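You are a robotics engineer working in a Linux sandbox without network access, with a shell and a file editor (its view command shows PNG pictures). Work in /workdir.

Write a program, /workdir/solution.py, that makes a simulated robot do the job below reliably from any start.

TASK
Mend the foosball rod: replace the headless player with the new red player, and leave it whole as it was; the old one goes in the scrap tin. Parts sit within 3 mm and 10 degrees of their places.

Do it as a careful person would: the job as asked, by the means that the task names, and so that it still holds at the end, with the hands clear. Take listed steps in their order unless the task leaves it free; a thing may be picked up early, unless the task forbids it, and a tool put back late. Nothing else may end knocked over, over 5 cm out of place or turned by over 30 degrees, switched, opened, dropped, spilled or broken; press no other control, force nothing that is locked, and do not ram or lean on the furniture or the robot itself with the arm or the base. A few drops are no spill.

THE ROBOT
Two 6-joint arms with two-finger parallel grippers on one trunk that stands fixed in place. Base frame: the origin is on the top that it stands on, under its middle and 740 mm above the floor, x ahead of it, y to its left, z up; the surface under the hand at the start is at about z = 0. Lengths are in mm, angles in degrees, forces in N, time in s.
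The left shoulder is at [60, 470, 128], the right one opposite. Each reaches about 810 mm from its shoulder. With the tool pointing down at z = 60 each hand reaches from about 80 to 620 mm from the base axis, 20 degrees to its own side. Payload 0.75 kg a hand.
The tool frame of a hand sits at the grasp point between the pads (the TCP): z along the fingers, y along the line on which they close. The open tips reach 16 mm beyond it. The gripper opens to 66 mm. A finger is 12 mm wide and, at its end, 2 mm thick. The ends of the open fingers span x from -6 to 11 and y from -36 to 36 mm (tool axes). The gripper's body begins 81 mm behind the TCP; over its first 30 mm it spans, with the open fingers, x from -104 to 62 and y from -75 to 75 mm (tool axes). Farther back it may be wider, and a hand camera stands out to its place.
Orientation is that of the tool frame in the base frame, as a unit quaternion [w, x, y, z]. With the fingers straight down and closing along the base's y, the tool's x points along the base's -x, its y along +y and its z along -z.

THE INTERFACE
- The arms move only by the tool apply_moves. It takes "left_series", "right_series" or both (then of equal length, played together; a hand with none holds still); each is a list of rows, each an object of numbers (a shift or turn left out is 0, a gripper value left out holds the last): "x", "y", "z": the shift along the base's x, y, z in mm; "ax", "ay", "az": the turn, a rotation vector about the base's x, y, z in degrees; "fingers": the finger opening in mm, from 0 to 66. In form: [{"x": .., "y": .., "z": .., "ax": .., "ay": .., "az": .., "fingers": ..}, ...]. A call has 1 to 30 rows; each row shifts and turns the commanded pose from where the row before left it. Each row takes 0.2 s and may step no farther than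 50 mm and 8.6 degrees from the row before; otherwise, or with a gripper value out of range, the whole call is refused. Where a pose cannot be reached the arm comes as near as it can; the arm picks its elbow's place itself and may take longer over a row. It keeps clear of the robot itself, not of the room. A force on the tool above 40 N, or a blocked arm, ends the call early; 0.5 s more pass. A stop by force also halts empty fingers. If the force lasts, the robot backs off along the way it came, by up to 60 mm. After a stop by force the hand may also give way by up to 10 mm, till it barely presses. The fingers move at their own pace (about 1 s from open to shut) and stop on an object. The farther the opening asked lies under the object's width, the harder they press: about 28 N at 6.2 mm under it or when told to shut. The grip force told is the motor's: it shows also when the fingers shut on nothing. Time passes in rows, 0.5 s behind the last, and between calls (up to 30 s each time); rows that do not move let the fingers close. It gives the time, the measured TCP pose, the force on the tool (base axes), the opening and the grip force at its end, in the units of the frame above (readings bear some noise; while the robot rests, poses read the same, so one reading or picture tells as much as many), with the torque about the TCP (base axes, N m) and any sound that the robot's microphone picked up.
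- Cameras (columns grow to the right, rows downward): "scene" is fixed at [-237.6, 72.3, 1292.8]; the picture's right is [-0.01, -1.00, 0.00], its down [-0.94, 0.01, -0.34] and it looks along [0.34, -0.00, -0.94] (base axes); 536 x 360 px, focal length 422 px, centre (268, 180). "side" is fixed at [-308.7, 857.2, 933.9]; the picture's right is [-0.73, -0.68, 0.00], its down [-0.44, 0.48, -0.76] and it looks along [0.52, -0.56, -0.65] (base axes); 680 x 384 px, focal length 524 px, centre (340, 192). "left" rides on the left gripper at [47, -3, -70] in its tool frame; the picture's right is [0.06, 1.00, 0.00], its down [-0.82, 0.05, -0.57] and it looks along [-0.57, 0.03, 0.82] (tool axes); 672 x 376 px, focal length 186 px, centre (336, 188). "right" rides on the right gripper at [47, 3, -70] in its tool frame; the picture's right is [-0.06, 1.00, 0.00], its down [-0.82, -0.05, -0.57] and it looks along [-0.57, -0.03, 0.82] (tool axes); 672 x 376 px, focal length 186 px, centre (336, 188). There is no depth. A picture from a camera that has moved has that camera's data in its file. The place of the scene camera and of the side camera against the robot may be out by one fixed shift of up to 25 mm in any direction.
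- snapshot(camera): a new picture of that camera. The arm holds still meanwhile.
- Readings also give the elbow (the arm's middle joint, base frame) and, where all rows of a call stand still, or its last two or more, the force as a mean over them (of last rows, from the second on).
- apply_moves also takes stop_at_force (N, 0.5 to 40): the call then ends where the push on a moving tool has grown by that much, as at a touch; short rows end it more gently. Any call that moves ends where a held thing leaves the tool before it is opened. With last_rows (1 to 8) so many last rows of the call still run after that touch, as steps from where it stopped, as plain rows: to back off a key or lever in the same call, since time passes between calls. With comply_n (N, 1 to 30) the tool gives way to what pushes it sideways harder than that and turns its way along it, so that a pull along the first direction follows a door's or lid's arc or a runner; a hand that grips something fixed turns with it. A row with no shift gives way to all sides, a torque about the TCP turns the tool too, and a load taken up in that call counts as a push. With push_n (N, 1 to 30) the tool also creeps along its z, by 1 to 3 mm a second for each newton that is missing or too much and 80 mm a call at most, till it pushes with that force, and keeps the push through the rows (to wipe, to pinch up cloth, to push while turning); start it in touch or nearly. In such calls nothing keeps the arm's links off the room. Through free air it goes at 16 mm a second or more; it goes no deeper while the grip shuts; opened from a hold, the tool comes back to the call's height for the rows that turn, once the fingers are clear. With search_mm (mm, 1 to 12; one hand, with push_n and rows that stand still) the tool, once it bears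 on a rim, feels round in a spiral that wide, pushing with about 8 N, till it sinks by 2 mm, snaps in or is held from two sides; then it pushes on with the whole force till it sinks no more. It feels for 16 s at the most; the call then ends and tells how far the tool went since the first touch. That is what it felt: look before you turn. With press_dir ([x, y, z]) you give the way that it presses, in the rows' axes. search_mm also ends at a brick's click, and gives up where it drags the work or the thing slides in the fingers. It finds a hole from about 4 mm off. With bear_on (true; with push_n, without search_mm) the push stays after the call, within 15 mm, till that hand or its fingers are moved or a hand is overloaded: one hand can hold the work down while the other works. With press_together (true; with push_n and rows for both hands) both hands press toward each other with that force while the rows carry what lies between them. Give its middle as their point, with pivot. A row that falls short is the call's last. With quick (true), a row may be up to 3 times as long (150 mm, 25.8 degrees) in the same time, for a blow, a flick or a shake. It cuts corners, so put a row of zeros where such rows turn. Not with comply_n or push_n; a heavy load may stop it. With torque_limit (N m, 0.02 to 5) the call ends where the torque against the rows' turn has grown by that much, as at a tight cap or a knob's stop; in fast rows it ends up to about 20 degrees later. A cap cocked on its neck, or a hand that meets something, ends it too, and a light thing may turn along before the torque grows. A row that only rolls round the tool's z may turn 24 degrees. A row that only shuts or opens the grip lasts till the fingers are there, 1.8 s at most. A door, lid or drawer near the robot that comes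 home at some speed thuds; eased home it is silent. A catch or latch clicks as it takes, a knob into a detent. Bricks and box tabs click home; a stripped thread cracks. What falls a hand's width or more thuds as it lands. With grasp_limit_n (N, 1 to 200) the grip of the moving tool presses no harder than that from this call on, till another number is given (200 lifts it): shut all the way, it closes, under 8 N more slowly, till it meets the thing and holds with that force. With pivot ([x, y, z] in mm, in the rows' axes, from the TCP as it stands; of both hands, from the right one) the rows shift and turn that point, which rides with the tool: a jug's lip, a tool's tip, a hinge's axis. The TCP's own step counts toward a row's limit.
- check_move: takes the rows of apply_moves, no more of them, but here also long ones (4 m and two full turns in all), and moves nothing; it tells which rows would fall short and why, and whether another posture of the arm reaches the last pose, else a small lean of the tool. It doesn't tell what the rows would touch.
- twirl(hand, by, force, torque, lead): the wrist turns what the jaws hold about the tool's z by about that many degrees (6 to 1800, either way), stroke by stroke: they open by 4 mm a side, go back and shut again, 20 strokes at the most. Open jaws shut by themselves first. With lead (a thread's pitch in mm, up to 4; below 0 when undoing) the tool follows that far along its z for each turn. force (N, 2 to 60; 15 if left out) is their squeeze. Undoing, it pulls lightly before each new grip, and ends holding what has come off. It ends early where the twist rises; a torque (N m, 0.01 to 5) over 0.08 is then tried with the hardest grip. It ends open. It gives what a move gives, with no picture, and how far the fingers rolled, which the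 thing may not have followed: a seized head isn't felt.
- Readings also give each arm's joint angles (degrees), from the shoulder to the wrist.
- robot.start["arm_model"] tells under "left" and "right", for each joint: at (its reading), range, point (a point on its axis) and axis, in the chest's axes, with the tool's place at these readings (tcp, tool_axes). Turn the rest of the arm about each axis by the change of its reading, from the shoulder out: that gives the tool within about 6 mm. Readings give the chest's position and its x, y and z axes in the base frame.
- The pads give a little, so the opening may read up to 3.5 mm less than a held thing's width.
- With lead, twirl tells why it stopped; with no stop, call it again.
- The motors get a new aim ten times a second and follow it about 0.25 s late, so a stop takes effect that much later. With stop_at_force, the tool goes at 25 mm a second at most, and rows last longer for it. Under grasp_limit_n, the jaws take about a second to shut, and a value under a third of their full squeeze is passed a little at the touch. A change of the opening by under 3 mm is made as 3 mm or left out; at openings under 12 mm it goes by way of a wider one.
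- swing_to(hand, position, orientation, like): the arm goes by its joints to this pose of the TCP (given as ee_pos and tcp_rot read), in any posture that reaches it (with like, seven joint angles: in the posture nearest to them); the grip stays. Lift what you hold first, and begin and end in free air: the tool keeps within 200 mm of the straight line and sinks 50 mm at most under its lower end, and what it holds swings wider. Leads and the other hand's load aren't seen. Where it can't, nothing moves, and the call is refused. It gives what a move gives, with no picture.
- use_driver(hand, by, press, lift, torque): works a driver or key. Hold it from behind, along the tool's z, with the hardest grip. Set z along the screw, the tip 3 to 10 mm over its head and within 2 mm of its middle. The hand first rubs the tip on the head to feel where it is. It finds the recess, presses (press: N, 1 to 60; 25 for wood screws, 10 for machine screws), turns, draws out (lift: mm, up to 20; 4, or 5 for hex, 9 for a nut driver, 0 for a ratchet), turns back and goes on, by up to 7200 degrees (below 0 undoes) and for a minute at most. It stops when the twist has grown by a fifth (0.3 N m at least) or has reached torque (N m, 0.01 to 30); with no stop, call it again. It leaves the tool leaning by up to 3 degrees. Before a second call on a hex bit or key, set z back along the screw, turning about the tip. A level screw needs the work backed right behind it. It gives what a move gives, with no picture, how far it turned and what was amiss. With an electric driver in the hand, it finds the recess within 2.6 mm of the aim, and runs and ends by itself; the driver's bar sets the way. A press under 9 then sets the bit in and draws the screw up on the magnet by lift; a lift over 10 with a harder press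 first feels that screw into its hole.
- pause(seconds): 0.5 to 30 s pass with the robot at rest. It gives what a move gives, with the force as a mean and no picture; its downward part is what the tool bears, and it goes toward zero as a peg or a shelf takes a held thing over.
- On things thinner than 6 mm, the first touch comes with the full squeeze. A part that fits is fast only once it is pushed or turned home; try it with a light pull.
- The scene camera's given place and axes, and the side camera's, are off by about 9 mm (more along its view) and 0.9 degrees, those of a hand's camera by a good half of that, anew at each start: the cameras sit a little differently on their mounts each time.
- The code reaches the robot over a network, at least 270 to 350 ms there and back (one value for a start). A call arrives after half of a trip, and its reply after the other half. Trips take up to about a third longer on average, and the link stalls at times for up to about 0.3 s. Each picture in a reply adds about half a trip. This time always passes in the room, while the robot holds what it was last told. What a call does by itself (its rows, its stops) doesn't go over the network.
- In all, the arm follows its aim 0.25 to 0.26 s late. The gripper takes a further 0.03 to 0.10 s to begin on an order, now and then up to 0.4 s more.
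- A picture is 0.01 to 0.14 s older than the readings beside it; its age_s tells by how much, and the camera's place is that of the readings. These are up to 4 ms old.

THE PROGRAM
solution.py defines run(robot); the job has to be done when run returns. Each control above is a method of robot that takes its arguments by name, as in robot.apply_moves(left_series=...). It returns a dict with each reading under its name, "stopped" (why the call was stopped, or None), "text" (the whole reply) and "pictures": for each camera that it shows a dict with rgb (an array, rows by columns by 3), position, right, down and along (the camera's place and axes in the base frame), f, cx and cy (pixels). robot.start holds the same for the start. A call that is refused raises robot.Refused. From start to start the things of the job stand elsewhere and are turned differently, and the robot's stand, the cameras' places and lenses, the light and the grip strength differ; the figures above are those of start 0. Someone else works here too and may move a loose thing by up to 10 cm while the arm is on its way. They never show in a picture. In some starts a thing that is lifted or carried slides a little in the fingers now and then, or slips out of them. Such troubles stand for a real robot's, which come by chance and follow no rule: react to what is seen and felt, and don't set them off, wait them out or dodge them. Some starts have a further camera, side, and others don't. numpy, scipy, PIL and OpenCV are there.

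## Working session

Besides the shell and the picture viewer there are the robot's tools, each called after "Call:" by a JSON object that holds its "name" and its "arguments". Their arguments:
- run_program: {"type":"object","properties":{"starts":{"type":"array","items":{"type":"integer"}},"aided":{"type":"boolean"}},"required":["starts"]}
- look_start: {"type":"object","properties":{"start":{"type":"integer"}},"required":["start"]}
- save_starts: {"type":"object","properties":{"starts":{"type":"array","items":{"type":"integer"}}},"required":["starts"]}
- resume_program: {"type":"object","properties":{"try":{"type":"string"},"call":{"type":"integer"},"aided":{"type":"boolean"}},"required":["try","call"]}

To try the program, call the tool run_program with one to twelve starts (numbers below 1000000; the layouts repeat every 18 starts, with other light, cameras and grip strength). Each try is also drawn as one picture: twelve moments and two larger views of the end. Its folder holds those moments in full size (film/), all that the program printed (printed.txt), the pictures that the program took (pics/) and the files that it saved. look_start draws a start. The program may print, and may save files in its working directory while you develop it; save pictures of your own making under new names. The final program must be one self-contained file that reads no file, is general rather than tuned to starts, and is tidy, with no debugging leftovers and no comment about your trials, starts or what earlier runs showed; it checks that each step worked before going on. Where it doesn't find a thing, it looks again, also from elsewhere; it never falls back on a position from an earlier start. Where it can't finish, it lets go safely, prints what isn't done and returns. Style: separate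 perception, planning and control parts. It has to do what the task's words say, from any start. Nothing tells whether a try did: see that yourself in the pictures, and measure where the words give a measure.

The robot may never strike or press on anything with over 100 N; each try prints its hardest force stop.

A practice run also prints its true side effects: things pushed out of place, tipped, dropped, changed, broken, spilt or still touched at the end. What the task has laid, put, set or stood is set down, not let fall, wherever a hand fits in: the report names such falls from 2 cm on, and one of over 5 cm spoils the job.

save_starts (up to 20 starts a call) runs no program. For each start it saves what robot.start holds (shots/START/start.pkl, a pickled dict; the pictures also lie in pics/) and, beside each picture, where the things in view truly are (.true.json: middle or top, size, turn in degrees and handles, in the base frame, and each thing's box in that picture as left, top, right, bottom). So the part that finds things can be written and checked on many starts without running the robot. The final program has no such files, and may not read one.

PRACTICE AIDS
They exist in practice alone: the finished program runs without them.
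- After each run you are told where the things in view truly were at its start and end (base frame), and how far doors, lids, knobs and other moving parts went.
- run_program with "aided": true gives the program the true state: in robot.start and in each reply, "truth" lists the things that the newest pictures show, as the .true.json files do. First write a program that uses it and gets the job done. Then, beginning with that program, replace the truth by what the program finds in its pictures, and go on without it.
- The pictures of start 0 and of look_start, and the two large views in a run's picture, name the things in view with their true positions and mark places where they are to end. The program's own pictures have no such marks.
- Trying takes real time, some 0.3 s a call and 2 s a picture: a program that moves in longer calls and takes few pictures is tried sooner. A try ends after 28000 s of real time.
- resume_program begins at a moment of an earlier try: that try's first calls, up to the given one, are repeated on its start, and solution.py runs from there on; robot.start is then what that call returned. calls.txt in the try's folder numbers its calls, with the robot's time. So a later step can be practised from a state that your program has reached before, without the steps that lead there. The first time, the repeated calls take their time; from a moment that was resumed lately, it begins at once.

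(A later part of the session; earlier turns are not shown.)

```bash
cd /workdir; cat src/c_vision.py
```

```text
# ======================================================================
# Perception
# ======================================================================

class View:
    """A picture, with its colours balanced on the table, and the pose of its camera."""

    # For each label: its darkest and brightest shade, and how closely it keeps its hue.
    LABELS = {"wood": (0.42, 1.6, 1.5), "red": (0.33, 1.6, 1), "white": (0.45, 1.7, 1),
              "black": (0.1, 1.9, 1), "yellow": (0.4, 1.5, 1), "blue": (0.45, 2.0, 1)}
    # For the other colours: how well each label passes for them.
    PASSES_FOR = {"steel": {"white": 1}, "grey": {"black": 1}, "skin": {"wood": 1},
                  "tin": {"white": 1, "black": 1, "blue": 1}, "hollow": {"black": 1, "white": 0.6, "yellow": 0.9},
                  "ivory": {"white": 1, "black": 0.6, "wood": 0.5}}

    def __init__(self, picture):
        axes = np.c_[picture["right"], picture["down"], picture["along"]]
        self.pose = pose(picture["position"], Rotation.from_matrix(axes).as_matrix())
        self.focal = picture["f"]
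        self.centre = np.array([picture["cx"] - 0.5, picture["cy"] - 0.5])
        self.image = cv2.GaussianBlur(picture["rgb"].astype(np.float32), (0, 0), 0.6)
        self.size = np.array(self.image.shape[1::-1])
        self.labels, self.masks = None, {}
        self.reading = self.hand = self.fingers = self.anchored = None  # for a hand's camera
        self.balance()

    def balance(self):
        pixels = lattice(np.arange(4, self.size[0], 8), np.arange(4, self.size[1], 8))
        spots, colours = self.on_plane(pixels, 0), self.image[tuple(pixels.astype(int).T[::-1])]
        table = ((np.abs(spots[:, :2] - [250, 0]) < [300, 550]).all(axis=1)
                 & (colours[:, 0] > 1.2 * colours[:, 2]) & (colours[:, 1] > 60))
        if table.sum() > 30:
            self.image *= COLOURS["wood"] / np.median(colours[table], axis=0)

    def label(self):
        """Gives each pixel its nearest colour. White in the shade is only paler than the wood round it."""
        misses, names = [], list(self.LABELS)
        for name, (darkest, brightest, strictness) in self.LABELS.items():
            rgb = np.float32(COLOURS[name])
            shade = np.clip(self.image @ rgb / (rgb @ rgb), darkest, brightest)
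            misses.append(strictness * np.linalg.norm(self.image - shade[..., None] * rgb, axis=-1))
        labels = np.argmin(misses, axis=0)
        red, _, blue = np.moveaxis(self.image, -1, 0)
        tint, wood = (red - blue) / (red + blue + 10), np.float32(labels == names.index("wood"))
        usual = cv2.GaussianBlur(tint * wood, (0, 0), 14) / (cv2.GaussianBlur(wood, (0, 0), 14) + 1e-3)
        pale = (wood > 0) & (tint < 0.78 * usual) | (labels == names.index("white"))
        thick = cv2.morphologyEx(np.uint8(pale | (wood == 0)), cv2.MORPH_OPEN, np.ones((3, 3), np.uint8))
        return np.where(pale & (thick > 0), names.index("white"), labels)

    def likeness(self, colour):
        return np.float32([self.PASSES_FOR.get(colour, {colour: 1}).get(name, 0) for name in self.LABELS])

    def mask(self, colour):
        """How well each pixel passes for a colour, from 0 to 1."""
        if self.labels is None:
            self.labels = self.label()
        if colour not in self.masks:
            self.masks[colour] = self.likeness(colour)[self.labels]
        return self.masks[colour]

    def inward(self, points):
        return (np.asarray(points, float) - self.pose[:3, 3]) @ self.pose[:3, :3]

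    def project(self, points):
        P = self.inward(points)
        return P[..., :2] / np.maximum(P[..., 2:], 1.0) * self.focal + self.centre

    def rays(self, pixels):
        return np.c_[(pixels - self.centre) / self.focal, np.ones(len(pixels))] @ self.pose[:3, :3].T

    def on_plane(self, pixels, z):
        """Where the rays of these pixels meet the level z."""
        rays, eye = self.rays(np.atleast_2d(pixels)), self.pose[:3, 3]
        return eye + rays * (abs(z - eye[2]) / np.maximum(-rays[:, 2], 1e-3))[:, None]

    def inside(self, pixels, border=3):
        return ((pixels > border) & (pixels < self.size - 1 - border)).all(axis=-1)

    def cast(self, solids, pixels):
        """For each pixel, which solid it shows (-1 for none) and how deep."""
        rays, eye = self.rays(pixels), self.pose[:3, 3]
        units = rays / np.linalg.norm(rays, axis=1, keepdims=True)
        depth, who = np.full(len(rays), np.inf), np.full(len(rays), -1)
        for k, solid in enumerate(solids):
            to = solid.middle - eye
            near = np.flatnonzero(to @ to - (units @ to) ** 2 < solid.radius ** 2)
            if not len(near):
                continue
            rate = rays[near] @ solid.planes[:, :3].T
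            rate[rate == 0] = 1e-12
            t = -(solid.planes[:, :3] @ eye + solid.planes[:, 3]) / rate
            enter = np.where(rate < 0, t, 0).max(axis=1)
            hit = (enter < np.where(rate > 0, t, np.inf).min(axis=1)) & (enter < depth[near]) & (enter > 0)
            depth[near[hit]], who[near[hit]] = enter[hit], k
        return who, depth

    def shows(self, points, solids):
        """Which of the points are in the picture and not hidden by the solids."""
        pixels, depth = self.project(points), self.inward(points)[:, 2]
        return self.inside(pixels) & (depth > 10) & (self.cast(solids, pixels)[1] > depth)

    def blobs(self, colour, z, least, most, others=()):
        """The places, at height z, of patches of a colour between these areas, largest first."""
        mask = np.uint8(self.mask(colour) > 0.5)
        if others:
            pixels = np.c_[columns, rows]
            who, depth = self.cast(others, pixels)
            alike = np.array([self.likeness(colour) for colour in [*(solid.colour for solid in others), "wood"]]) > 0.5
            known = alike[who, self.labels[rows, columns]] | (depth < self.inward(self.on_plane(pixels, z))[:, 2])
            mask[rows[known], columns[known]] = 0
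            mask = cv2.morphologyEx(mask, cv2.MORPH_OPEN, np.ones((2, 2), np.uint8))
        _, _, stats, middles = cv2.connectedComponentsWithStats(mask)
        if len(stats) < 2:
            return np.zeros((0, 3))
        spots, counts = self.on_plane(middles[1:], z), stats[1:, cv2.CC_STAT_AREA]
        depth, distance = self.inward(spots)[:, 2], np.linalg.norm(spots - self.pose[:3, 3], axis=1)
        areas = counts * depth ** 3 / distance / self.focal ** 2
        fits = (counts > 3) & (areas > least) & (areas < most) & (np.abs(spots[:, :2] - [275, 0]) < [425, 750]).all(1)
        return spots[fits][np.argsort(-areas[fits])]


def sample(image, pixels, border=cv2.BORDER_REPLICATE):
    pixels = np.clip(pixels, -9999, 9999).astype(np.float32)
    return cv2.remap(image, pixels[..., 0], pixels[..., 1], cv2.INTER_LINEAR, borderMode=border)


class Sketch:
    """The coloured points that a body shows to a camera, and a ring of table round it."""

    def __init__(self, view, solids, others=()):
        self.view, self.groups, self.shown = view, [], 0.0
        corners = np.vstack([solid.points for solid in solids])
        if view.inward(corners)[:, 2].min() < 10:
            return
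        low, high = view.project(corners).min(axis=0), view.project(corners).max(axis=0)
        pitch = max(np.sqrt(np.prod(high - low)) / 30, 0.7)
        axes = [np.arange(a - 5 * pitch, b + 5 * pitch, pitch) for a, b in zip(low, high)]
        pixels = lattice(*axes)
        who, depth = view.cast(solids, pixels)
        body = who >= 0
        cover = view.cast(others, pixels)[1]
        seen = body & view.inside(pixels, 0) & (cover > depth)
        if seen.sum() < 6:
            return
        self.shown = seen.sum() / body.sum()

        away = cv2.distanceTransform(np.uint8(~body).reshape(len(axes[0]), -1), cv2.DIST_L2, 3).ravel()
        ring = (away > 1.2) & (away < 4.6) & view.inside(pixels, 0) & np.isinf(cover)
        points = view.pose[:3, 3] + view.rays(pixels) * np.where(body, depth, depth[seen].mean())[:, None]
        colours = np.array(["" if solid.rough else solid.colour for solid in solids])[who]
        for colour in sorted(set(colours[seen]) - {""}):
            self.groups.append((colour, points[seen & (colours == colour)]))
        self.weights = np.sqrt([len(group) for _, group in self.groups])
        self.weights /= self.weights.sum()
        self.ring = points[ring]

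    def agreement(self, motions):
        """How well body and ring match the picture after each of these motions."""
        def share(colour, points):
            moved = points @ motions[:, :3, :3].transpose(0, 2, 1) + motions[:, None, :3, 3]
            return sample(self.view.mask(colour), self.view.project(moved), cv2.BORDER_CONSTANT).mean(axis=1)

        if not self.groups:
            return np.zeros((2, len(motions)))
        body = self.weights @ [share(*group) for group in self.groups]
        return np.array([body, share("wood", self.ring) if len(self.ring) > 5 else body])

    def scores(self, motions):
        body, ring = self.agreement(motions)
        return body * (0.4 + 0.6 * ring)

    def score(self):
        return float(self.scores(np.eye(4)[None])[0])

    def slide(self, frame, spread, rounds=6):
        """The motion, within about spread along and about frame's axes, that scores best."""
        mean, width, count = np.zeros(6), np.array(spread, float), 120
        for _ in range(rounds):
            steps = mean + width * RANDOM.standard_normal((count, 6))
            moves = np.tile(np.eye(4), (count, 1, 1))
            moves[:, :3, :3], moves[:, :3, 3] = rot(steps[:, 3:]), steps[:, :3]
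            scores = self.scores(frame @ moves @ inv(frame)) - 0.004 * ((steps / spread) ** 2).sum(axis=1)
            best = steps[np.argsort(-scores)[:12]]
            mean, width = best.mean(axis=0), 0.25 * width + 0.8 * best.std(axis=0)
        return motion_about(frame, mean)


class Outline:
    """Points on the visible outlines of some solids, and the change of colour across them."""

    def __init__(self, view, solids, others=(), spacing=2.0):
        rims = [(np.zeros(0, int), np.zeros((0, 3)), np.zeros((0, 2)))]
        for k, solid in enumerate(solids):
            if not solid.rough and view.inward(solid.points)[:, 2].min() > 10:
                points, normals = self.rim(view, solid, spacing)
                rims.append((np.full(len(points), k), points, normals))
        who, points, normals = (np.concatenate(column) for column in zip(*rims))
        pixels = view.project(points)
        seen = view.inside(pixels)
        who, points, normals, pixels = who[seen], points[seen], normals[seen], pixels[seen]

        scene = [*solids, *others]
        hits, depths = view.cast(scene, np.vstack([pixels + d * normals for d in (-1.5, -0.1, 1.5)]))
        (within, at, beyond), depth = hits.reshape(3, -1), depths.reshape(3, -1)[2]
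        names = np.array([solid.colour for solid in scene] + ["wood"])
        colours = np.array([COLOURS[name] for name in names], float)
        change, contrast = self.telling_apart(colours[who], colours[beyond])
        seen = ((within == who) & (at == who) & (depth > view.inward(points)[:, 2] - 1)
                & (contrast > 35) & (names[beyond] != "mirror"))
        self.points, self.normals, self.pixels = points[seen], normals[seen], pixels[seen]
        self.change, self.contrast = change[seen], contrast[seen]

    @staticmethod
    def telling_apart(inner, outer):
        """The way through colour space from inner to outer: by hue, which shadows keep, unless one is dark."""
        a, b = (np.linalg.norm(rgb, axis=1, keepdims=True) for rgb in (inner, outer))
        change = np.where(np.minimum(a, b) < 120, outer - inner, outer / b - inner / a)
        change /= np.linalg.norm(change, axis=1, keepdims=True) + 1e-9
        return change, (change * (outer - inner)).sum(axis=1)

    @staticmethod
    def rim(view, solid, spacing):
        pixels, depth = view.project(solid.points), view.inward(solid.points)[:, 2]
        i = cv2.convexHull(pixels.astype(np.float32), returnPoints=False)[:, 0]
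        j = np.roll(i, -1)
        sides = pixels[j] - pixels[i]
        lengths = np.linalg.norm(sides, axis=1) + 1e-9
        ends = np.r_[0, np.cumsum(lengths)]
        marks = np.arange(spacing / 2, ends[-1], spacing)
        side = np.searchsorted(ends, marks) - 1
        i, j, part = i[side], j[side], (marks - ends[side]) / lengths[side]
        part = (part * depth[i] / (part * depth[i] + (1 - part) * depth[j]))[:, None]
        normals = np.c_[sides[side, 1], -sides[side, 0]] / lengths[side, None]
        return solid.points[i] * (1 - part) + solid.points[j] * part, normals

    def find_edges(self, view, reach):
        """How far out along its normal each point's edge lies, and how clear it is."""
        t = np.arange(-reach - 1, reach + 1.01, 0.5)
        strips = sample(view.image, self.pixels[:, None] + t[:, None] * self.normals[:, None])
        profile = np.einsum("ntc,nc->nt", strips, self.change)
        slope, t = profile[:, 2:] - profile[:, :-2], t[1:-1]
        best = (slope * np.exp(-0.5 * (t / (1.2 * reach)) ** 2))[:, 1:-1].argmax(axis=1) + 1
        a, b, c = (slope[np.arange(len(best)), best + d] for d in (-1, 0, 1))
        offset = t[best] + 0.5 * np.clip(0.5 * (a - c) / np.minimum(a - 2 * b + c, -1e-6), -1, 1)
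        return offset, np.clip(b / (0.12 * self.contrast), 0, 1) ** 2 * (b > 0.04 * self.contrast)


class Fit:
    """Finds the motion that lays the outlines of some solids on the edges in a picture.

    slack says by how much they may be off, along and about the axes of frame;
    quality is the share of their outline that ends on edges.
    """

    def __init__(self, view, solids, frame, slack, others=(), reaches=(6, 4, 3, 2, 2)):
        self.motion, self.quality, self.count = np.eye(4), 0.0, 0
        self.information = np.zeros((6, 6))
        prior, now = np.diag(1.0 / np.square(np.array(slack, float))), frame
        for reach in reaches:
            outline = Outline(view, placed(solids, self.motion), others)
            self.count = len(outline.points)
            if self.count < 8:
                self.quality = 0.0
                return
            offset, clear = outline.find_edges(view, reach)
            normals, local = outline.normals, apply(inv(now), outline.points)
            goal = (outline.pixels * normals).sum(axis=1) + offset
            for narrowing in range(2, 6):
                points = apply(now, local)
                P = view.inward(points)
                miss = goal - (view.project(points) * normals).sum(axis=1)
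                pull = np.c_[normals, -(normals * P[:, :2]).sum(axis=1) / P[:, 2]] * view.focal / P[:, 2:]
                pull = pull @ view.pose[:3, :3].T @ now[:3, :3]
                J = np.c_[pull, np.radians(np.cross(local, pull))]
                weight = clear / (1 + (miss * narrowing / reach) ** 2) / max(1.0, reach / 3) ** 2
                self.information = J.T @ (J * weight[:, None])
                so_far = step_between(np.eye(4), inv(frame) @ now)
                change = np.linalg.solve(self.information + prior, J.T @ (weight * miss) - prior @ so_far)
                now = now @ pose(change[:3], rot(change[3:]))
            self.motion = now @ inv(frame)
            self.quality = float((clear * (np.abs(miss) < 1.0)).mean())


class Sighting:
    """A body's pose in one picture, found from a guess: by colours if that is rough, then by edges."""

    def __init__(self, view, solids, guess, frame, slack, others=(), spread=None):
        if spread is not None:
            motion = Sketch(view, placed(solids, guess), others).slide(frame, spread)
            guess, frame = motion @ guess, motion @ frame
        fit = Fit(view, placed(solids, guess), frame, slack, others)
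        self.pose, self.quality = fit.motion @ guess, fit.quality
        sketch = Sketch(view, placed(solids, self.pose), others)
        self.score, self.shown = sketch.score(), sketch.shown
        self.body = sketch.agreement(np.eye(4)[None])[0, 0]
        self.merit = (self.score + 0.5 * self.quality) / 1.5 if self.shown > 0.45 else 0.0


def best_of(sightings, least):
    best = max(sightings, key=lambda sighting: sighting.merit, default=None)
    return best if best is not None and best.merit > least else None


def likeliest(view, solids, poses, others=(), play=(0,)):
    """The one of these poses, shifted along x and y by any of the lengths in play, that matches the colours best."""
    shifts = np.array([pose(shift) for shift in lattice(play, play, [0])])
    scores = np.array([Sketch(view, placed(solids, T), others).scores(shifts) for T in poses])
    best, shift = np.unravel_index(scores.argmax(), scores.shape)
    return shifts[shift] @ poses[best]


def spot_stand(view, solids, yaws=range(0, 360, 45), others=()):
    """The vice with the rod, anywhere in a picture whose camera's pose is only roughly known."""
    caps, jaws = view.blobs("yellow", ROD_TOP, 120, 1200, others), view.blobs("blue", 30, 80, 4000, others)
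    sightings = []
    for spot in [*caps[:3], *jaws[:3]]:
        poses = []
        for yaw in yaws:
            T = pose(spot * [1, 1, 0], spin(yaw))
            sketch = Sketch(view, placed(solids, T), others)
            poses.append(sketch.slide(raised(T, spot[2]), (12, 12, 6, 3, 3, 15), 4) @ T)
        T = likeliest(view, solids, poses, others)
        sightings.append(Sighting(view, solids, T, raised(T, 150), (10, 10, 10, 3, 3, 5), others, (4, 4, 5, 2, 2, 5)))
    return best_of(sightings, 0.45)


def follow_tin(view, T, others):
    """The scrap tin at about pose T."""
    return Sighting(view, TIN_OUTSIDE, T, T, (8, 8, 1, 0.1, 0.1, 4), others, (15, 15, 1, 0.1, 0.1, 8))


def spot_tin(view, others):
    """The scrap tin, anywhere in a picture that shows most of it."""
    sightings = []
    for spot in view.blobs("white", 15, 3000, 22000, others)[:4]:
        turns = [pose(spot * [1, 1, 0], spin(yaw)) for yaw in range(0, 180, 20)]
        sightings.append(follow_tin(view, likeliest(view, TIN_OUTSIDE, turns, others), others))
    return best_of([seen for seen in sightings if seen.shown > 0.6], 0.8)


def spot_lying(view, kind, T, others, off):
    """A part that lies loose, flat on its ground or propped on something, and about so far off pose T."""
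    yaw = 0.01 if kind.round and abs(T[2, 2]) > 0.7 else 8
    tilt = 0.01 if kind.round or np.abs(T[2, 1:3]).max() > 0.998 else 4
    frame = pose(apply(T, kind.middle), spin(heading(T[:3, 0])))
    slack, spread = (5, 5, 1, tilt / 2, tilt, yaw), (off, off, 1, tilt / 2, tilt, yaw)
    return Sighting(view, kind.solids, T, frame, slack, others, spread if off else None)


def spot_parts(view, kind, others, ground):
    """All parts of a kind that lie loose, in whatever way. ground(spot) is the point under a spot."""
    def sighting(spot, rest):
        yaws = [0] if kind.round and abs(rest[2, 2]) > 0.7 else range(0, 360, 20)
        poses = [kind.resting(ground(spot), spin(yaw) @ rest) for yaw in yaws]
        return spot_lying(view, kind, likeliest(view, kind.solids, poses, others, range(-8, 9, 2)), others, 4)

    found, area = [], kind.width * kind.height
    for spot in view.blobs(kind.colour, kind.height / 2, 0.2 * area, 4 * area, others)[:8]:
        sightings = [sighting(spot, rest) for rest in kind.rests]
        sightings[0].merit += 0.02
        flat = max(seen.merit for seen in sightings)
        if not kind.round and 0.4 < flat < 0.85:
            propped = [sighting(spot, rot([0, tilt, 0]) @ rest) for rest in kind.rests for tilt in (22, -22)]
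            sightings += [seen for seen in propped if seen.merit > max(flat, 0.6) + 0.06]
        found.append(best_of([seen for seen in sightings if seen.quality > 0.4], 0.6))
    return [seen for seen in found if seen]


def fit_mount(view, told, gap):
    """The hand camera's true pose on the hand, from how it sees the fingers, and how well that fits."""
    view.pose, mount, best = told, told, 0.0
    for shift in np.vstack([np.zeros(3), 7 * np.eye(3), -7 * np.eye(3), 7 * lattice((-1, 1), (0,), (-1, 1))]):
        fingers = placed(fingers_at(gap), pose(shift))
        rough = Fit(view, fingers, np.eye(4), (15, 15, 15, 0.05, 0.05, 0.05), reaches=(25, 20, 14, 10, 6, 4)).motion
        fit = Fit(view, placed(fingers, rough), rough, (5, 5, 5, 0.3, 0.3, 0.3), reaches=(3, 2, 2))
        outline = Outline(view, placed(fingers, fit.motion @ rough))
        if fit.count > 100:
            merit = fit.quality * sample(view.mask("black"), (outline.pixels - 3 * outline.normals)[None]).mean()
            if merit > best:
                mount, best = inv(fit.motion @ rough @ pose(shift)) @ told, merit
        if best > 0.9:
            break
    return mount, best


class Calibration:
    """Learns where the fingers truly are, against the vice, for a reading of the arm.

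    A Gaussian process: offsets of the joints, of the tool and of the vice's
    assumed place, and a remainder that changes slowly with the pose.
    """

    SPREAD = np.array([0.5, 0.5, 0.5, 2.5, 2.5, 2.5, 4, 3, 3, 1, 1, 1, 30, 30, 1, 0.2, 0.2, 10])
    REMAINDER = np.array([1.0, 1.0, 1.0, 0.25, 0.25, 0.25])
    NOISE = np.array([0.15, 0.15, 0.2, 0.05, 0.05, 0.05])

    def __init__(self, kin):
        self.kin, self.vice, self.sights = kin, np.zeros(3), []
        self.basis = self.places = self.weights = None

    def restart(self, vice):
        self.vice, self.sights = vice, []

    def features(self, read, q):
        tool, world = np.kron(np.eye(2), read[:3, :3]), np.eye(6)
        world[:3, 3:] = -np.radians(cross_matrix(read[:3, 3] - self.vice))
        place = np.r_[read[:3, 3] / 120.0, read[:3, :3].ravel() / 1.2]
        return np.hstack([self.kin.chain(q)[1], tool, world]) * self.SPREAD, place

    def covariance(self, basis, places):
        near = np.exp(-0.5 * ((places[:, None] - self.places) ** 2).sum(axis=2))
        return basis @ self.basis.T + np.kron(near, np.diag(self.REMAINDER ** 2))

    def learn(self, read, q, true, information):
        noise = np.linalg.inv(information + 1e-4 * np.eye(6)) + np.diag(self.NOISE ** 2)
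        self.sights = self.sights[:10] + self.sights[10:][-50:] + [(read, q, true, noise)]
        self.update()

    def update(self):
        bases, places = zip(*(self.features(read, q) for read, q, _, _ in self.sights))
        self.basis, self.places = np.vstack(bases), np.array(places)
        K = self.covariance(self.basis, self.places) + block_diag(*(sight[3] for sight in self.sights))
        self.weights = np.linalg.solve(K, np.concatenate([step_between(s[0], s[2]) for s in self.sights]))

    def recentre(self):
        """Moves the frame onto the robot's own, and returns that motion."""
        x, y, _, _, _, yaw = (self.SPREAD * (self.basis.T @ self.weights))[-6:]
        motion = inv(motion_about(pose(self.vice), np.array([x, y, 0, 0, 0, yaw])))
        self.vice = apply(motion, self.vice)
        self.sights = [(read, q, motion @ true, noise) for read, q, true, noise in self.sights]
        self.update()
        return motion

    def error(self, read, q):
        if not self.sights:
            return np.zeros(6)
        basis, place = self.features(read, q)
        return self.covariance(basis, place[None]) @ self.weights

    def true(self, read, q):
        return stepped(read, self.error(read, q))

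    def reading(self, true, q):
        """The pose and joint angles, near q, that are read when the hand is at pose true."""
        read = true
        for _ in range(3):
            q = self.kin.inverse(read, q)
            if q is None:
                raise NoWay("a pose is out of the arm's reach")
            read = stepped(true, -self.error(read, q))
        return read, q
```

```bash
cd /workdir; cat src/d_world.py
```

```text
class Part:
    """One part. place is "rod", "loose" or "hand", or None while it is lost."""

    def __init__(self, name, kind, T, place):
        self.name, self.kind, self.pose, self.place = name, kind, T, place
        self.grip = self.in_hand = None  # how it was taken, and its pose in the tool's frame
        self.for_rod = kind is not HEADLESS
        self.doubtful = False  # whether it has only been seen from afar where it lies
        self.lost_at = T[:3, 3]  # its last certain place, while it is lost or doubtful
        self.mirages = []  # spots at which something else looked like it
        self.failed_grips = 0

    def solids(self):
        return placed(self.kind.solids, self.pose)

    def middle(self):
        return apply(self.pose, self.kind.middle)

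    def heights(self):
        """The heights of its lowest and its highest point."""
        z = apply(self.pose, self.kind.corners)[:, 2]
        return z.min(), z.max()


class Bench:
    """What is known of the things on the table."""

    CELL, CORNER, SHAPE = 10.0, np.array([-200.0, -800.0]), (95, 161)

    def __init__(self, stand):
        self.stand, self.tin = stand, None
        self.stack = [Part(name, kind, raised(stand, seat), "rod") for name, kind, seat in STACK]
        self.new = Part("new player", PLAYER, stand, None)
        self.cells = lattice(*map(range, self.SHAPE), [0]) * self.CELL + [*self.CORNER, 0]
        self.bare, self.tall = np.zeros(self.SHAPE, bool), np.zeros((0, 3))
        self.taken = []  # spots that turned out not to be bare

    def move_stand(self, stand):
        self.stand = stand
        for part, (_, _, seat) in zip(self.stack, STACK):
            part.pose = raised(stand, seat)

    def parts(self, *places, but=None):
        return [part for part in [*self.stack, self.new] if part.place in places and part is not but]

    def solids(self, *places, but=None):
        return [solid for part in self.parts(*places, but=but) for solid in part.solids()]

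    def held(self):
        return next(iter(self.parts("hand")), None)

    def rod(self, but=None):
        return placed(VICE, self.stand) + self.solids("rod", but=but)

    def from_rod(self, point):
        return apart(point, self.stand[:3, 3])

    def next_seat(self, but=None):
        """The height at which the next part sits on the rod."""
        return STACK[len(self.parts("rod", but=but))][2]

    def in_tin(self, spot):
        return self.tin is not None and (np.abs(apply(inv(self.tin), spot)) < TIN)[:2].all()

    def ground(self, spot):
        """The point on the table, the tin's floor or the vice's plate under a spot."""
        on_plate = (np.abs(apply(inv(self.stand), spot)) < PLATE)[:2].all()
        return np.r_[spot[:2], TIN_FLOOR if self.in_tin(spot) else PLATE[2] if on_plate else 0.0]

    def obstacles(self, but=None):
        points = [apply(self.stand, VICE_SKIN), self.tall]
        points += [apply(part.pose, part.kind.skin) for part in self.parts("rod", "loose", but=but)]
        return np.vstack(points + ([] if self.tin is None else [apply(self.tin, TIN_RIM)]))

    def chart(self, views):
        """Notes where the table is bare, and takes large pale things on it for tall ones."""
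        pale = np.zeros(self.SHAPE, bool)
        for view in views:
            near = np.linalg.norm(self.cells - view.pose[:3, 3], axis=1) < 800
            shown = (near & view.shows(self.cells, view.fingers + self.rod())).reshape(self.SHAPE)
            pixels = view.project(self.cells).reshape(*self.SHAPE, 2)
            self.bare |= shown & (sample(view.mask("wood"), pixels) > 0.9)
            pale |= shown & (sample(view.mask("white"), pixels) > 0.5)
        known = [np.linalg.norm(self.cells - spot, axis=1) < 130 for spot in (self.tin[:3, 3], np.zeros(3))]
        tall = np.uint8(pale & ~self.bare & ~np.any(known, axis=0).reshape(self.SHAPE))
        tall = cv2.morphologyEx(tall, cv2.MORPH_CLOSE, np.ones((3, 3), np.uint8))
        tall = cv2.morphologyEx(tall, cv2.MORPH_OPEN, np.ones((6, 6), np.uint8))
        edge = self.cells[(tall > cv2.erode(tall, np.ones((3, 3), np.uint8))).ravel()][::3]
        self.tall = (edge[:, None] + np.arange(10, 280, 30)[:, None] * UP).reshape(-1, 3)

    def bare_share(self, spot, radius):
        return self.bare.ravel()[np.linalg.norm(self.cells[:, :2] - spot[:2], axis=1) < radius].mean()


class Eye:
    """Keeps the bench and a hand's true pose up to date with that hand's camera."""

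    def __init__(self, robot, arm, calibration, bench):
        self.robot, self.arm, self.calibration, self.bench = robot, arm, calibration, bench
        self.first = View(robot.start["pictures"][arm.side])
        self.told = inv(arm.pose) @ self.first.pose
        self.mount, self.mount_merit = fit_mount(self.first, self.told, arm.gap)
        self.first.reading = arm.pose, arm.q, arm.gap

    def snapshot(self):
        view = View(self.robot.snapshot(camera=self.arm.side)["pictures"][self.arm.side])
        self.arm.locate(view.pose @ inv(self.told))
        view.reading = self.arm.pose, self.arm.q, self.arm.gap
        if self.mount_merit < 0.9 and not self.calibration.sights:
            fits = (self.mount, self.mount_merit), fit_mount(view, self.told, self.arm.gap)
            self.mount, self.mount_merit = max(fits, key=lambda fit: fit[1])
        return self.place_camera(view)

    def place_camera(self, view):
        read, q, gap = view.reading
        view.hand = self.calibration.true(read, q)
        view.pose, view.fingers = view.hand @ self.mount, placed(fingers_at(gap), view.hand)
        for part in self.bench.parts("hand"):
            part.pose = view.hand @ part.in_hand
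        return view

    def around(self, view, but=None):
        """The known solids in a picture, besides the stand and the tin."""
        return view.fingers + TRUNK + self.bench.solids("hand", "loose", but=but)

    def known(self, view, but=None):
        """All known solids in a picture."""
        tin = [] if self.bench.tin is None else placed(TIN_SHEETS, self.bench.tin)
        return self.around(view, but) + self.bench.rod(but) + tin

    def look(self, rough=False):
        view = self.snapshot()
        view.anchored = self.anchor(view, rough) or not rough and self.anchor(view, True)
        return view

    def anchor(self, view, rough):
        """Learns the hand's true pose from how the picture shows the vice and the rod."""
        rod, others, frame = self.bench.rod(), self.around(view), pose(view.hand[:3, 3])
        if not view.shows(apply(self.bench.stand, [[0, 0, 7.5], [0, 0, 90]]), view.fingers).any():
            return False
        slide = Sketch(view, rod, others).slide(frame, (5, 5, 4, 3, 3, 3), 8) if rough else np.eye(4)
        slack = (8, 8, 6, 3, 3, 3) if rough else (3, 3, 3, 1, 1, 1)
        fit = Fit(view, placed(rod, slide), slide @ frame, slack, others, (8, 6, 4, 3, 2, 2))
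        if fit.quality < (0.7 if rough else 0.6) or fit.count < 80:
            return False
        self.calibration.learn(*view.reading[:2], inv(fit.motion @ slide) @ view.hand, fit.information)
        self.place_camera(view)
        return True

    def meet_stand(self, view, first):
        """Starts the calibration on the stand, if the picture shows it. The first eye says where that is."""
        bench = self.bench
        yaws = range(0, 360, 45) if first else heading(bench.stand[:3, 0]) + np.array([0, 15, -15])
        seen = spot_stand(view, placed(bench.rod(), inv(bench.stand)), yaws, view.fingers)
        if seen is None or seen.quality < 0.6 or self.mount_merit < 0.7:
            return False
        if first:
            bench.move_stand(pose(apply(seen.pose, ROD_TOP * UP) * [1, 1, 0], spin(heading(seen.pose[:3, 0]))))
        self.calibration.restart(bench.stand[:3, 3])
        self.calibration.learn(*view.reading[:2], bench.stand @ inv(seen.pose) @ view.hand, 0.3 * np.eye(6))
        if not self.anchor(self.place_camera(view), False):
            self.calibration.restart(bench.stand[:3, 3])
        return bool(self.calibration.sights)

    def see_held(self, view, part, just_taken=False):
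        """Measures how a part sits in the fingers, in which it may have slid."""
        kind, others, guess = part.kind, self.known(view, part), view.hand @ part.in_hand
        solids, twist = kind.pinched(self.arm.gap, part.in_hand[1, :3]), 0.01 if kind.round else 0.7
        frame = pose(apply(view.hand, PINCH * UP), view.hand[:3, :3])
        slack = (1.2, 0.7, 0.7, 0.2, 0.4, twist) if just_taken else (1.0, 0.7, 1.2, 0.2, 1.2, twist)
        seen = Sighting(view, solids, guess, frame, slack, others)
        for slide in (4, 9):
            if seen.quality < 0.7:
                spread = (slide, 0.5, slide, 0.1, 2.5 * slide, 0.1)
                again = Sighting(view, solids, guess, frame, (3, 0.7, 3, 0.5, 5, twist), others, spread)
                better = again.merit > seen.merit + (0.08 if again.quality > 0.6 else 0.2)
                seen = again if better or seen.quality < 0.35 and again.quality > 0.5 else seen
        if seen.quality < 0.35:
            return False
        part.pose, part.in_hand = seen.pose, inv(view.hand) @ seen.pose
        return True

    def see_on_rod(self, view, part, heights, quality=0.45):
        """Looks for a part on the rod at about these heights."""
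        others, kind = self.known(view, part), part.kind
        guess = likeliest(view, kind.solids, [raised(self.bench.stand, z) for z in heights], others)
        slack = (0.7, 0.7, 2, 0.3, 0.3, 0.01 if kind.round else 4)
        seen = Sighting(view, kind.solids, guess, guess, slack, others)
        if seen.quality < quality or seen.body < 0.6:
            return False
        part.pose, part.place, part.doubtful = seen.pose, "rod", False
        return True

    def see_topmost(self, view, part):
        """Looks for a part on the rod: on its seat, or else higher up."""
        seat = self.bench.next_seat(part)
        return (self.see_on_rod(view, part, [seat], 0.62)
                or self.see_on_rod(view, part, np.arange(seat, ROD_TOP - 4, 6), 0.55))

    def see_in_place(self, view, part, doubt=4):
        """Looks for a loose part where it was, or off by about doubt."""
        others = self.known(view, part)
        for off in (0, doubt):
            seen = spot_lying(view, part.kind, part.pose, others, off)
            if seen.merit > 0.72:
                part.pose = seen.pose
                return True
        return False

    def see_anywhere(self, views, part):
        """Looks for a loose part all over these pictures, preferring what they agree on, near its last place."""
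        def middle(seen):
            return apply(seen.pose, kind.middle)

        def rank(seen):
            checks = [spot_lying(view, kind, seen.pose, self.known(view, part), 4) for view in views]
            merit = np.mean([seen.merit, *(check.merit for check in checks if check.shown > 0.8)])
            return merit - apart(middle(seen), part.lost_at) / 2000

        kind = part.kind
        for twin in self.bench.parts("loose", but=part):
            if twin.kind is kind:  # it may have been knocked aside, and must not be taken for the part
                any(self.see_in_place(view, twin, 8) for view in views)
        sightings = [seen for view in views for seen in spot_parts(view, kind, self.known(view, part), self.bench.ground)
                     if all(apart(middle(seen), mirage) > 15 for mirage in part.mirages)]
        if sightings:
            T = max(sorted(sightings, key=lambda seen: -seen.merit)[:5], key=rank).pose
            if kind.round and T[2, 2] > 0.7:  # its yaw does not show
                T = pose(T[:3, 3], spin(heading(part.pose[:3, 0])))
            part.pose, part.place, part.doubtful, part.failed_grips = T, "loose", True, 0
        return bool(sightings)

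    def misses(self, view, part):
        """Whether the picture shows that a loose part is not where it was."""
        sketch = Sketch(view, part.solids(), self.known(view, part))
        return sketch.shown > 0.3 and sketch.agreement(np.eye(4)[None])[0, 0] < 0.35

    def sees_bare(self, view, T, kind):
        """Whether the table is bare under and round a part at pose T, as far as the picture shows."""
        middle, radius = apply(T, kind.corners.mean(axis=0)) * [1, 1, 0], 22 if kind.round else 58
        points = middle + lattice(*[np.arange(-radius, radius, 3)] * 2, [0])
        outside = np.abs(apply(inv(T), points) - kind.box.mean(axis=0)) - np.ptp(kind.box, axis=0) / 2
        points = points[(outside.max(axis=1) < 10) & view.shows(points, self.known(view))]
        return len(points) < 10 or sample(view.mask("wood"), view.project(points)[None]).mean() > 0.8

    def see_tin(self, views):
        """Looks for the tin all over these pictures."""
        seen = best_of(filter(None, (spot_tin(view, self.around(view) + self.bench.rod()) for view in views)), 0)
        if seen:
            self.bench.tin = seen.pose
        return seen is not None

    def see_tin_in_place(self, view):
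        """Looks for the tin where it was, and takes it to be there if that place is hidden."""
        seen = follow_tin(view, self.bench.tin, self.around(view) + self.bench.rod())
        if seen.score > 0.8 and seen.quality > 0.55:
            self.bench.tin = seen.pose
            return True
        return seen.shown < 0.3

    def hints(self, spot):
        """Rough places at which the fixed cameras show what spot(view, others) looks for."""
        bench, places = self.bench, []
        for camera in ("scene", "side"):
            if camera in self.robot.start["pictures"]:
                view = View(self.robot.snapshot(camera=camera)["pictures"][camera])
                stand = spot_stand(view, placed(bench.rod(), inv(bench.stand)), [heading(bench.stand[:3, 0])])
                if stand and apart(stand.pose[:3, 3], bench.stand[:3, 3]) < 80:
                    view.pose = shifted(view.pose, (bench.stand[:3, 3] - stand.pose[:3, 3]) * [1, 1, 0])
                others = TRUNK + bench.rod() + bench.solids("loose")
                places += [seen.pose[:3, 3] for seen in spot(view, others) if seen]
        return places
```

```bash
cd /workdir; cat src/e_plan.py
```

```text
# ======================================================================
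# Planning
# ======================================================================

PALM = np.array([[(-21, -76, -111), (21, 76, -77)], [(21, -25, -100), (62, 25, -74)],
                 [(-40, -27, -145), (20, 27, -92)], [(-106, -30, -148), (-52, 30, -103)],
                 [(-36, -36, -236), (36, 36, -138)]], float)
PALM_CORNERS = np.vstack([lattice(*box.T) for box in PALM])
HOVER = 55.0  # from how high over its place the hand comes down to the table


def hand_boxes(gap):
    """The hand as boxes in the tool's frame, each a low and a high corner."""
    finger = [(6, 5, 2, TIP), (11, 11, -14, 2), (19, 21, -36, -14), (26, 29, -81, -36)]
    return np.vstack([PALM, [np.sort([(-x, side * gap / 2, low), (x, side * (gap / 2 + y), high)], axis=0)
                             for x, y, low, high in finger for side in (-1, 1)]])


def lowest_finger(T, gap):
    return min(apply(T, (WEDGE + [0, gap / 2, 0]) * [1, side, 1])[:, 2].min() for side in (-1, 1))


def from_boxes(points, boxes):
    out = np.abs(points[:, None] - boxes.mean(axis=1)) - (boxes[:, 1] - boxes[:, 0]) / 2
    return np.linalg.norm(np.maximum(out, 0), axis=2).min(axis=1)


def from_segment(points, a, b):
    along = np.clip((points - a) @ (b - a) / ((b - a) @ (b - a)), 0, 1)
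    return np.linalg.norm(points - a - along[:, None] * (b - a), axis=1)


class Space:
    """Tells how much room the arm has among the things, at one opening and with one load."""

    def __init__(self, kin, obstacles, gap, held=None):
        self.kin, self.obstacles, self.boxes, self.held = kin, obstacles, hand_boxes(gap), held
        x, y, _ = kin.shoulder
        plate = [(x + 85 * np.cos(a), y + 85 * np.sin(a), 0, 18) for a in np.arange(24) * np.pi / 12]
        column = [(x, y, z, 52) for z in range(20, 140, 25)]
        mast = [(0, 0, z, 52 if z < 110 else 26) for z in range(20, 620, 25)]
        self.own = np.array(plate + column + mast, float)
        self.barred = np.array([x, y, 20])  # the robot keeps its hand 124 mm from here

    def room(self, T, q):
        shoulder, elbow, wrist = self.kin.chain(q)[2][[1, 2, 4]]
        links = min(from_segment(self.obstacles, *link).min() for link in ((shoulder, elbow), (elbow, wrist))) - 42
        near = self.obstacles[np.linalg.norm(self.obstacles - apply(T, -100 * UP), axis=1) < 215]
        balls = np.vstack([np.c_[near, np.ones(len(near))], self.own,
                           np.c_[np.linspace(shoulder, elbow, 8), np.full(8, 28.0)]])
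        points = apply(inv(T), balls[:, :3])
        distance = from_boxes(points, self.boxes)
        if self.held is not None:
            load = from_boxes(apply(inv(self.held.in_hand), points), self.held.kind.box[None])
            distance = np.minimum(distance, load)
        allowed = 3 * (from_boxes(apply(inv(T), self.barred[None]), self.boxes)[0] - 124)
        return min(links, allowed, (distance - balls[:, 3]).min(), apply(T, PALM_CORNERS)[:, 2].min(), 60.0)

    def room_at(self, T):
        q = self.kin.solve(T)
        return -1.0 if q is None else self.room(T, q)

    def room_down_to(self, T):
        """The least room on the way along the fingers down to pose T."""
        least = 60.0
        for share in (0, 1, 0.3, 0.6):
            least = min(least, self.room_at(backed(T, share * HOVER)))
            if least <= 0:
                break
        return least

    def route(self, start, q_start, goal):
        """Joint angles, the last for pose goal, between which the arm can sweep freely."""
        q_goal = self.kin.solve(goal)
        if q_goal is None or self.room(goal, q_goal) <= 0:
            raise NoWay("a pose is out of the arm's reach")
        ends = [(start[:3, 3], self.room(start, q_start)), (goal[:3, 3], self.room(goal, q_goal))]
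        floor = min(start[2, 3], goal[2, 3], 85) - 3

        def free(a, b, slope):
            for q in np.linspace(a, b, int(self.way(a, b) / 14) + 2):
                T = self.kin.forward(q)
                need = min(28, *(room - 2 + slope * norm(T[:3, 3] - end) for end, room in ends))
                if T[2, 3] < floor or self.room(T, q) < need:
                    return False
            return True

        if free(q_start, q_goal, 0.25):
            return [q_goal]
        nodes = np.array([q_start, q_goal])
        for spread, slope in ((110, 0.25), (220, 0.25), (160, 0.1), (300, 0.03)):
            nodes = np.array([*nodes, *self.stopovers(q_start, q_goal, spread)])
            chain = self.shortest(nodes, partial(free, slope=slope))
            if chain:
                return list(nodes[chain[1:]])
        raise NoWay("there is no free way for the arm")

    def shortest(self, nodes, free):
        """The shortest chain of free sweeps from the first of these postures to the second, or None."""
        cost, checked = self.way(nodes[:, None], nodes) + 40, set()
        for _ in range(4 * len(nodes)):
            before = dijkstra(cost, indices=1, return_predecessors=True)[1]
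            if before[0] < 0:
                break
            chain = [0]
            while chain[-1] != 1:
                chain.append(before[chain[-1]])
            for i, j in zip(chain, chain[1:]):
                if (i, j) not in checked and not free(nodes[i], nodes[j]):
                    cost[i, j] = cost[j, i] = np.inf
                    break
                checked.add((i, j))
            else:
                return chain
        return None

    @staticmethod
    def way(a, b):
        """About how far the hand moves between two sets of joint angles."""
        return np.linalg.norm((a - b) * [7, 7, 6, 3, 3, 2], axis=-1)

    def stopovers(self, q_start, q_goal, spread):
        """Roomy postures above, beside and between the two ends of a way."""
        poses = [at_height(self.kin.forward(q), z) for q in (q_start, q_goal) for z in RANDOM.uniform(100, 330, 5)]
        for share in np.clip(RANDOM.uniform(-0.6, 1.6, 70), 0, 1):
            T = self.kin.forward(q_start + share * (q_goal - q_start))
            rise = (345 - T[2, 3]) * RANDOM.uniform() ** (spread / 110)
            straighten = turn_between(T[:3, 2], -UP) * RANDOM.uniform()
            poses.append(stepped(T, np.r_[RANDOM.uniform(-spread, spread, 2), rise, straighten]))
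        postures = [(T, self.kin.solve(T)) for T in poses]
        return [q for T, q in postures if q is not None and self.room(T, q) > 22]


class Grip:
    """A way to take a part at a point, across its direction across. The closing fingers turn it by misfit."""

    def __init__(self, part, point, axes, width, across=None, spare=22.0):
        across = axes[:, 1] if across is None else across * np.sign(across @ axes[:, 1])
        self.misfit = norm(turn_between(across, axes[:, 1]))
        self.width, self.gap = width, width + spare + self.misfit / 2
        self.pose = pose(point, axes) @ pose(-PINCH * UP)
        self.on_part, self.across = inv(part.pose) @ self.pose, part.pose[:3, :3].T @ across

    def closed(self, H):
        """The pose H of the part in the hand, once the fingers have centred and straightened it."""
        pinch = apply(H @ self.on_part, PINCH * UP)
        turn = rot(turn_between(H[:3, :3] @ self.across, [0, 1, 0]))
        return pose(pinch * [1, 0, 1], turn) @ pose(-pinch) @ H


def slant(kind, bore):
    """The angle by which a hand has to lean for a part to stand upright, if its bore lies so in the tool's frame."""
    angle = norm(turn_between(bore, -UP))
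    return min(angle, 180 - angle) if kind.reversible else angle


class Planner:
    """Chooses grips, places and lookouts for one arm."""

    def __init__(self, kin, bench):
        self.kin, self.bench = kin, bench

    def space(self, gap, but=None):
        return Space(self.kin, self.bench.obstacles(but), gap, None if but else self.bench.held())

    def outward(self, spot):
        return heading(spot - self.kin.shoulder)

    def distance(self, spot):
        return apart(spot, self.kin.shoulder)

    def facing(self):
        """The hand's yaw for work on the rod."""
        yaw = heading(self.bench.stand[:3, 0])
        return yaw if abs(wrap(yaw - self.outward(self.bench.stand[:3, 3]))) < 90 else wrap(yaw + 180)

    def over_rod(self, T):
        """Pose T, raised so far that the palm stays over the end of the rod."""
        end = apply(self.bench.stand, lattice((-4, 4), (-4, 4), (ROD_TOP - 20, ROD_TOP)))
        while from_boxes(apply(inv(T), end), PALM).min() < 2:
            T = raised(T, 0.5)
        return T

    def at_rod(self, part, z):
        """The pose of the hand that holds a part on the rod's axis at height z."""
        place, hand = raised(self.bench.stand, z), inv(part.in_hand)
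        turn = self.facing() + 90 - heading((place @ hand)[:3, 1]) if part.kind.round else 0
        return place @ pose(R=spin(turn)) @ hand

    def twist(self, H):
        """How far the hand has to turn from facing the rod for a part that has pose H in it to sit as it did."""
        return abs(wrap(heading((self.bench.stand @ inv(H))[:3, 1]) - 90 - self.facing()))

    def suits_rod(self, kind, H):
        """Whether a part that has pose H in the hand can go on the rod without a new grip."""
        return slant(kind, H[:3, 2]) < 10 and (kind.round or self.twist(H) < 45)

    # ---- Taking

    def grip_options(self, part):
        """All ways to take a loose part."""
        kind, middle, (length, side, bore) = part.kind, part.middle(), part.pose[:3, :3].T
        standing, leans = abs(bore[2]) > 0.7, (0, 15, -15, 28, -28, 42, -38)
        point, yaws = middle + (kind.pinch - kind.height / 2) * UP, heading(length) + np.array([0, 180])
        if kind.round and standing:
            return [Grip(part, point, tool_axes(self.facing() + turn, lean), kind.width)
                    for turn in range(0, 360, 30) for lean in leans]
        if kind.round:
            return [Grip(part, middle, tool_axes(heading(bore) + turn, lean), kind.width)
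                    for turn in (0, 180) for lean in (45, 38, -38, -30, 20, 0)]
        misfits = ((0, 0), (20, 0), (-20, 0), (0, 14), (0, -14))
        if standing:
            return [Grip(part, point, tool_axes(yaw + twist, lean, roll), kind.width, side)
                    for yaw in yaws for lean in leans for twist, roll in misfits]
        grips = [Grip(part, middle, tool_axes(yaw + twist, lean), kind.height, bore)
                 for yaw in yaws for lean in (0, 25, -25) for twist in (0, 20, -20)]
        if kind is PLAYER:
            head = apply(part.pose, HEAD)
            grips += [Grip(part, head, tool_axes(yaw, 0, roll), 18.4, spare=10) for yaw in yaws for roll in (12, -12)]
        return grips

    def awkwardness(self, part, grip):
        H = inv(grip.on_part)
        tilt = slant(part.kind, H[:3, 2]) if part.for_rod else norm(turn_between(grip.pose[:3, 2], -UP))
        yaw = wrap(heading(grip.pose[:3, 1]) - 90 - self.outward(part.middle()))
        regrasp = part.for_rod and not self.suits_rod(part.kind, grip.closed(H))
        twist = min(self.twist(H), 30) * (part.kind.round and part.pose[2, 2] > 0.7)
        return 10 * regrasp + tilt / 4 + abs(yaw) / 35 + grip.misfit / 2.5 + twist / 6

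    def grips(self, part, limit=np.inf):
        """The grips for a part that have room and are less awkward than limit, the handiest first."""
        if part.place == "rod":
            grip = Grip(part, apply(part.pose, part.kind.pinch * UP), tool_axes(self.facing()), part.kind.width)
            grip.pose = self.over_rod(grip.pose)
            return [grip] if self.kin.solve(at_height(grip.pose, ROD_TOP + 50)) is not None else []
        options = [(self.awkwardness(part, grip), grip) for grip in self.grip_options(part)]
        floor, ranked = part.heights()[0], []
        for cost, grip in sorted(options, key=lambda option: option[0]):
            if cost < limit and lowest_finger(grip.pose, grip.gap) > floor + 1:
                room = self.space(grip.gap, but=part).room_down_to(grip.pose)
                if room > 4:
                    ranked.append((cost + 2 * max(0.0, 14 - room), grip))
                    ranked.sort(key=lambda entry: entry[0])
                    limit = min(limit, ranked[0][0] + 4 + 3 * part.failed_grips)
        return [grip for cost, grip in ranked if cost < limit]

    # ---- Setting down

    def stances(self, part):
        """Leans of the hand at which a held part comes to rest when let go: upright first, if it is for the rod."""
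        kind, R = part.kind, part.in_hand[:3, :3]
        turns = [turn_between(up, -UP) for up in kind.ups(R, -UP)]
        for turn in turns if part.for_rod else sorted(turns, key=norm):
            for shortfall in (0, 8, 15, 22, 28):
                lean = rot(turn * max(0.0, 1 - shortfall / max(norm(turn), 1e-9)))
                T = kind.resting(np.zeros(3), tool_axes(0) @ lean @ R) @ inv(part.in_hand)
                if T[2, 2] < -0.6 and lowest_finger(T, part.grip.gap) > 0.5 and apply(T, PALM_CORNERS)[:, 2].min() > 13:
                    yield lean
                    break

    def spots(self, part, taker, near):
        """Bare spots on the table near the vice and near a point, handy for this arm and the taker, the best first."""
        bench, vice = self.bench, self.bench.stand[:3, 3]
        loose = [other.middle() for other in bench.parts("loose")]
        shunned = [(other, 105) for other in loose] + [(np.zeros(3), 200), (self.kin.shoulder, 200)]
        if taker is self:
            shunned.append(((vice + bench.tin[:3, 3]) / 2, 140))  # kept for handing over

        def cost(spot):
            crowding = sum(max(0.0, radius - apart(spot, other)) for other, radius in shunned) + max(0.0, -spot[0])
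            stretch = max(abs(planner.distance(spot) - 360) for planner in (self, taker))
            way = (bench.from_rod(spot) + apart(spot, near)) / 2
            return way + stretch + 1.5 * crowding + 150 * (1 - bench.bare_share(spot, 110))

        spots = [vice + [x, y, 0] for x, y in lattice(*[range(-300, 301, 25)] * 2) if 100 < np.hypot(x, y) < 300]
        spots = [spot for spot in spots if bench.bare_share(spot, 35 if part.kind.round else 65) > 0.95
                 and max(self.distance(spot), taker.distance(spot)) < 570
                 and all(apart(spot, other) > 60 for other in bench.taken + loose)]
        return sorted(spots, key=cost)[:40]

    def parkings(self, part, taker, near):
        """Poses at which to let a held part go on the table, such that the taker gets a good grip on it."""
        kind, space, spots, tried = part.kind, self.space(part.grip.gap), self.spots(part, taker, near), []
        turns = sorted(range(-150, 181, 30), key=abs)
        for lean in self.stances(part):
            for (least, limit), spot, turn in itertools.product(((24, 3), (12, 9), (8, np.inf)), spots, turns):
                R = tool_axes(self.facing() + turn) @ lean @ part.in_hand[:3, :3]
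                T, lying = kind.resting(spot, R), part.for_rod and R[2, 2] < 0.7
                if (all(apart(spot, other) > 60 for other in tried)
                        and space.room_down_to(T @ inv(part.in_hand)) > least
                        and taker.grips(Part(part.name, kind, kind.settled(spot, R), "loose"), limit + 22 * lying)):
                    tried.append(spot)
                    yield T

    def scrapping(self, part):
        """The pose at which to let a held part go on the floor of the tin."""
        kind, space, tin = part.kind, self.space(part.grip.gap), self.bench.tin
        lean, options = next(self.stances(part), np.eye(3)), []
        for turn, x in itertools.product(range(-90, 91, 15), (0, -15, 15)):
            R = tool_axes(self.outward(tin[:3, 3]) + turn) @ lean @ part.in_hand[:3, :3]
            T = kind.resting(apply(tin, [x, 0, TIN_FLOOR]) - R @ (kind.box.mean(axis=0) - kind.middle) * [1, 1, 0], R)
            options.append((min(space.room_down_to(T @ inv(part.in_hand)), 16) - abs(turn) / 45 - abs(x) / 10, T))
        merit, T = max(options, key=lambda option: option[0])
        if merit < 4:
            raise Setback("the hand finds no room at the scrap tin")
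        return T

    # ---- Looking

    def lookout(self, target, yaws, heights):
        """A pose from which the camera looks down on target, or None."""
        space, outward = self.space(66), self.outward(target)
        for back, yaw, z in itertools.product((30, 110, 200, 280), yaws, heights):
            for way in (yaw, yaw + np.clip(wrap(outward - yaw), -40, 40)):
                T = pose([*(target - spin(way) @ [back, 0, 0])[:2], z], tool_axes(yaw))
                if back < z + 100 and space.room_at(T) > 25:
                    return T
        return None

    def lookouts(self, targets, heights, turns=(0,)):
        """Lookouts on these places, from each of these sides."""
        for target, turn in itertools.product(targets, turns):
            T = self.lookout(target, self.outward(target) + turn + np.array([0, 30, -30, 70, -70]), heights)
            if T is not None:
                yield T

    def all_over(self):
        """Places that cover the table within reach."""
        inward = -np.sign(self.kin.shoulder[1])
        fans = ((270, (100, 55, 10)), (480, (-15, 15, 45, 75, 100)))
        return [self.kin.shoulder + spin(inward * angle) @ [out, 0, 0] for out, angles in fans for angle in angles]
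```

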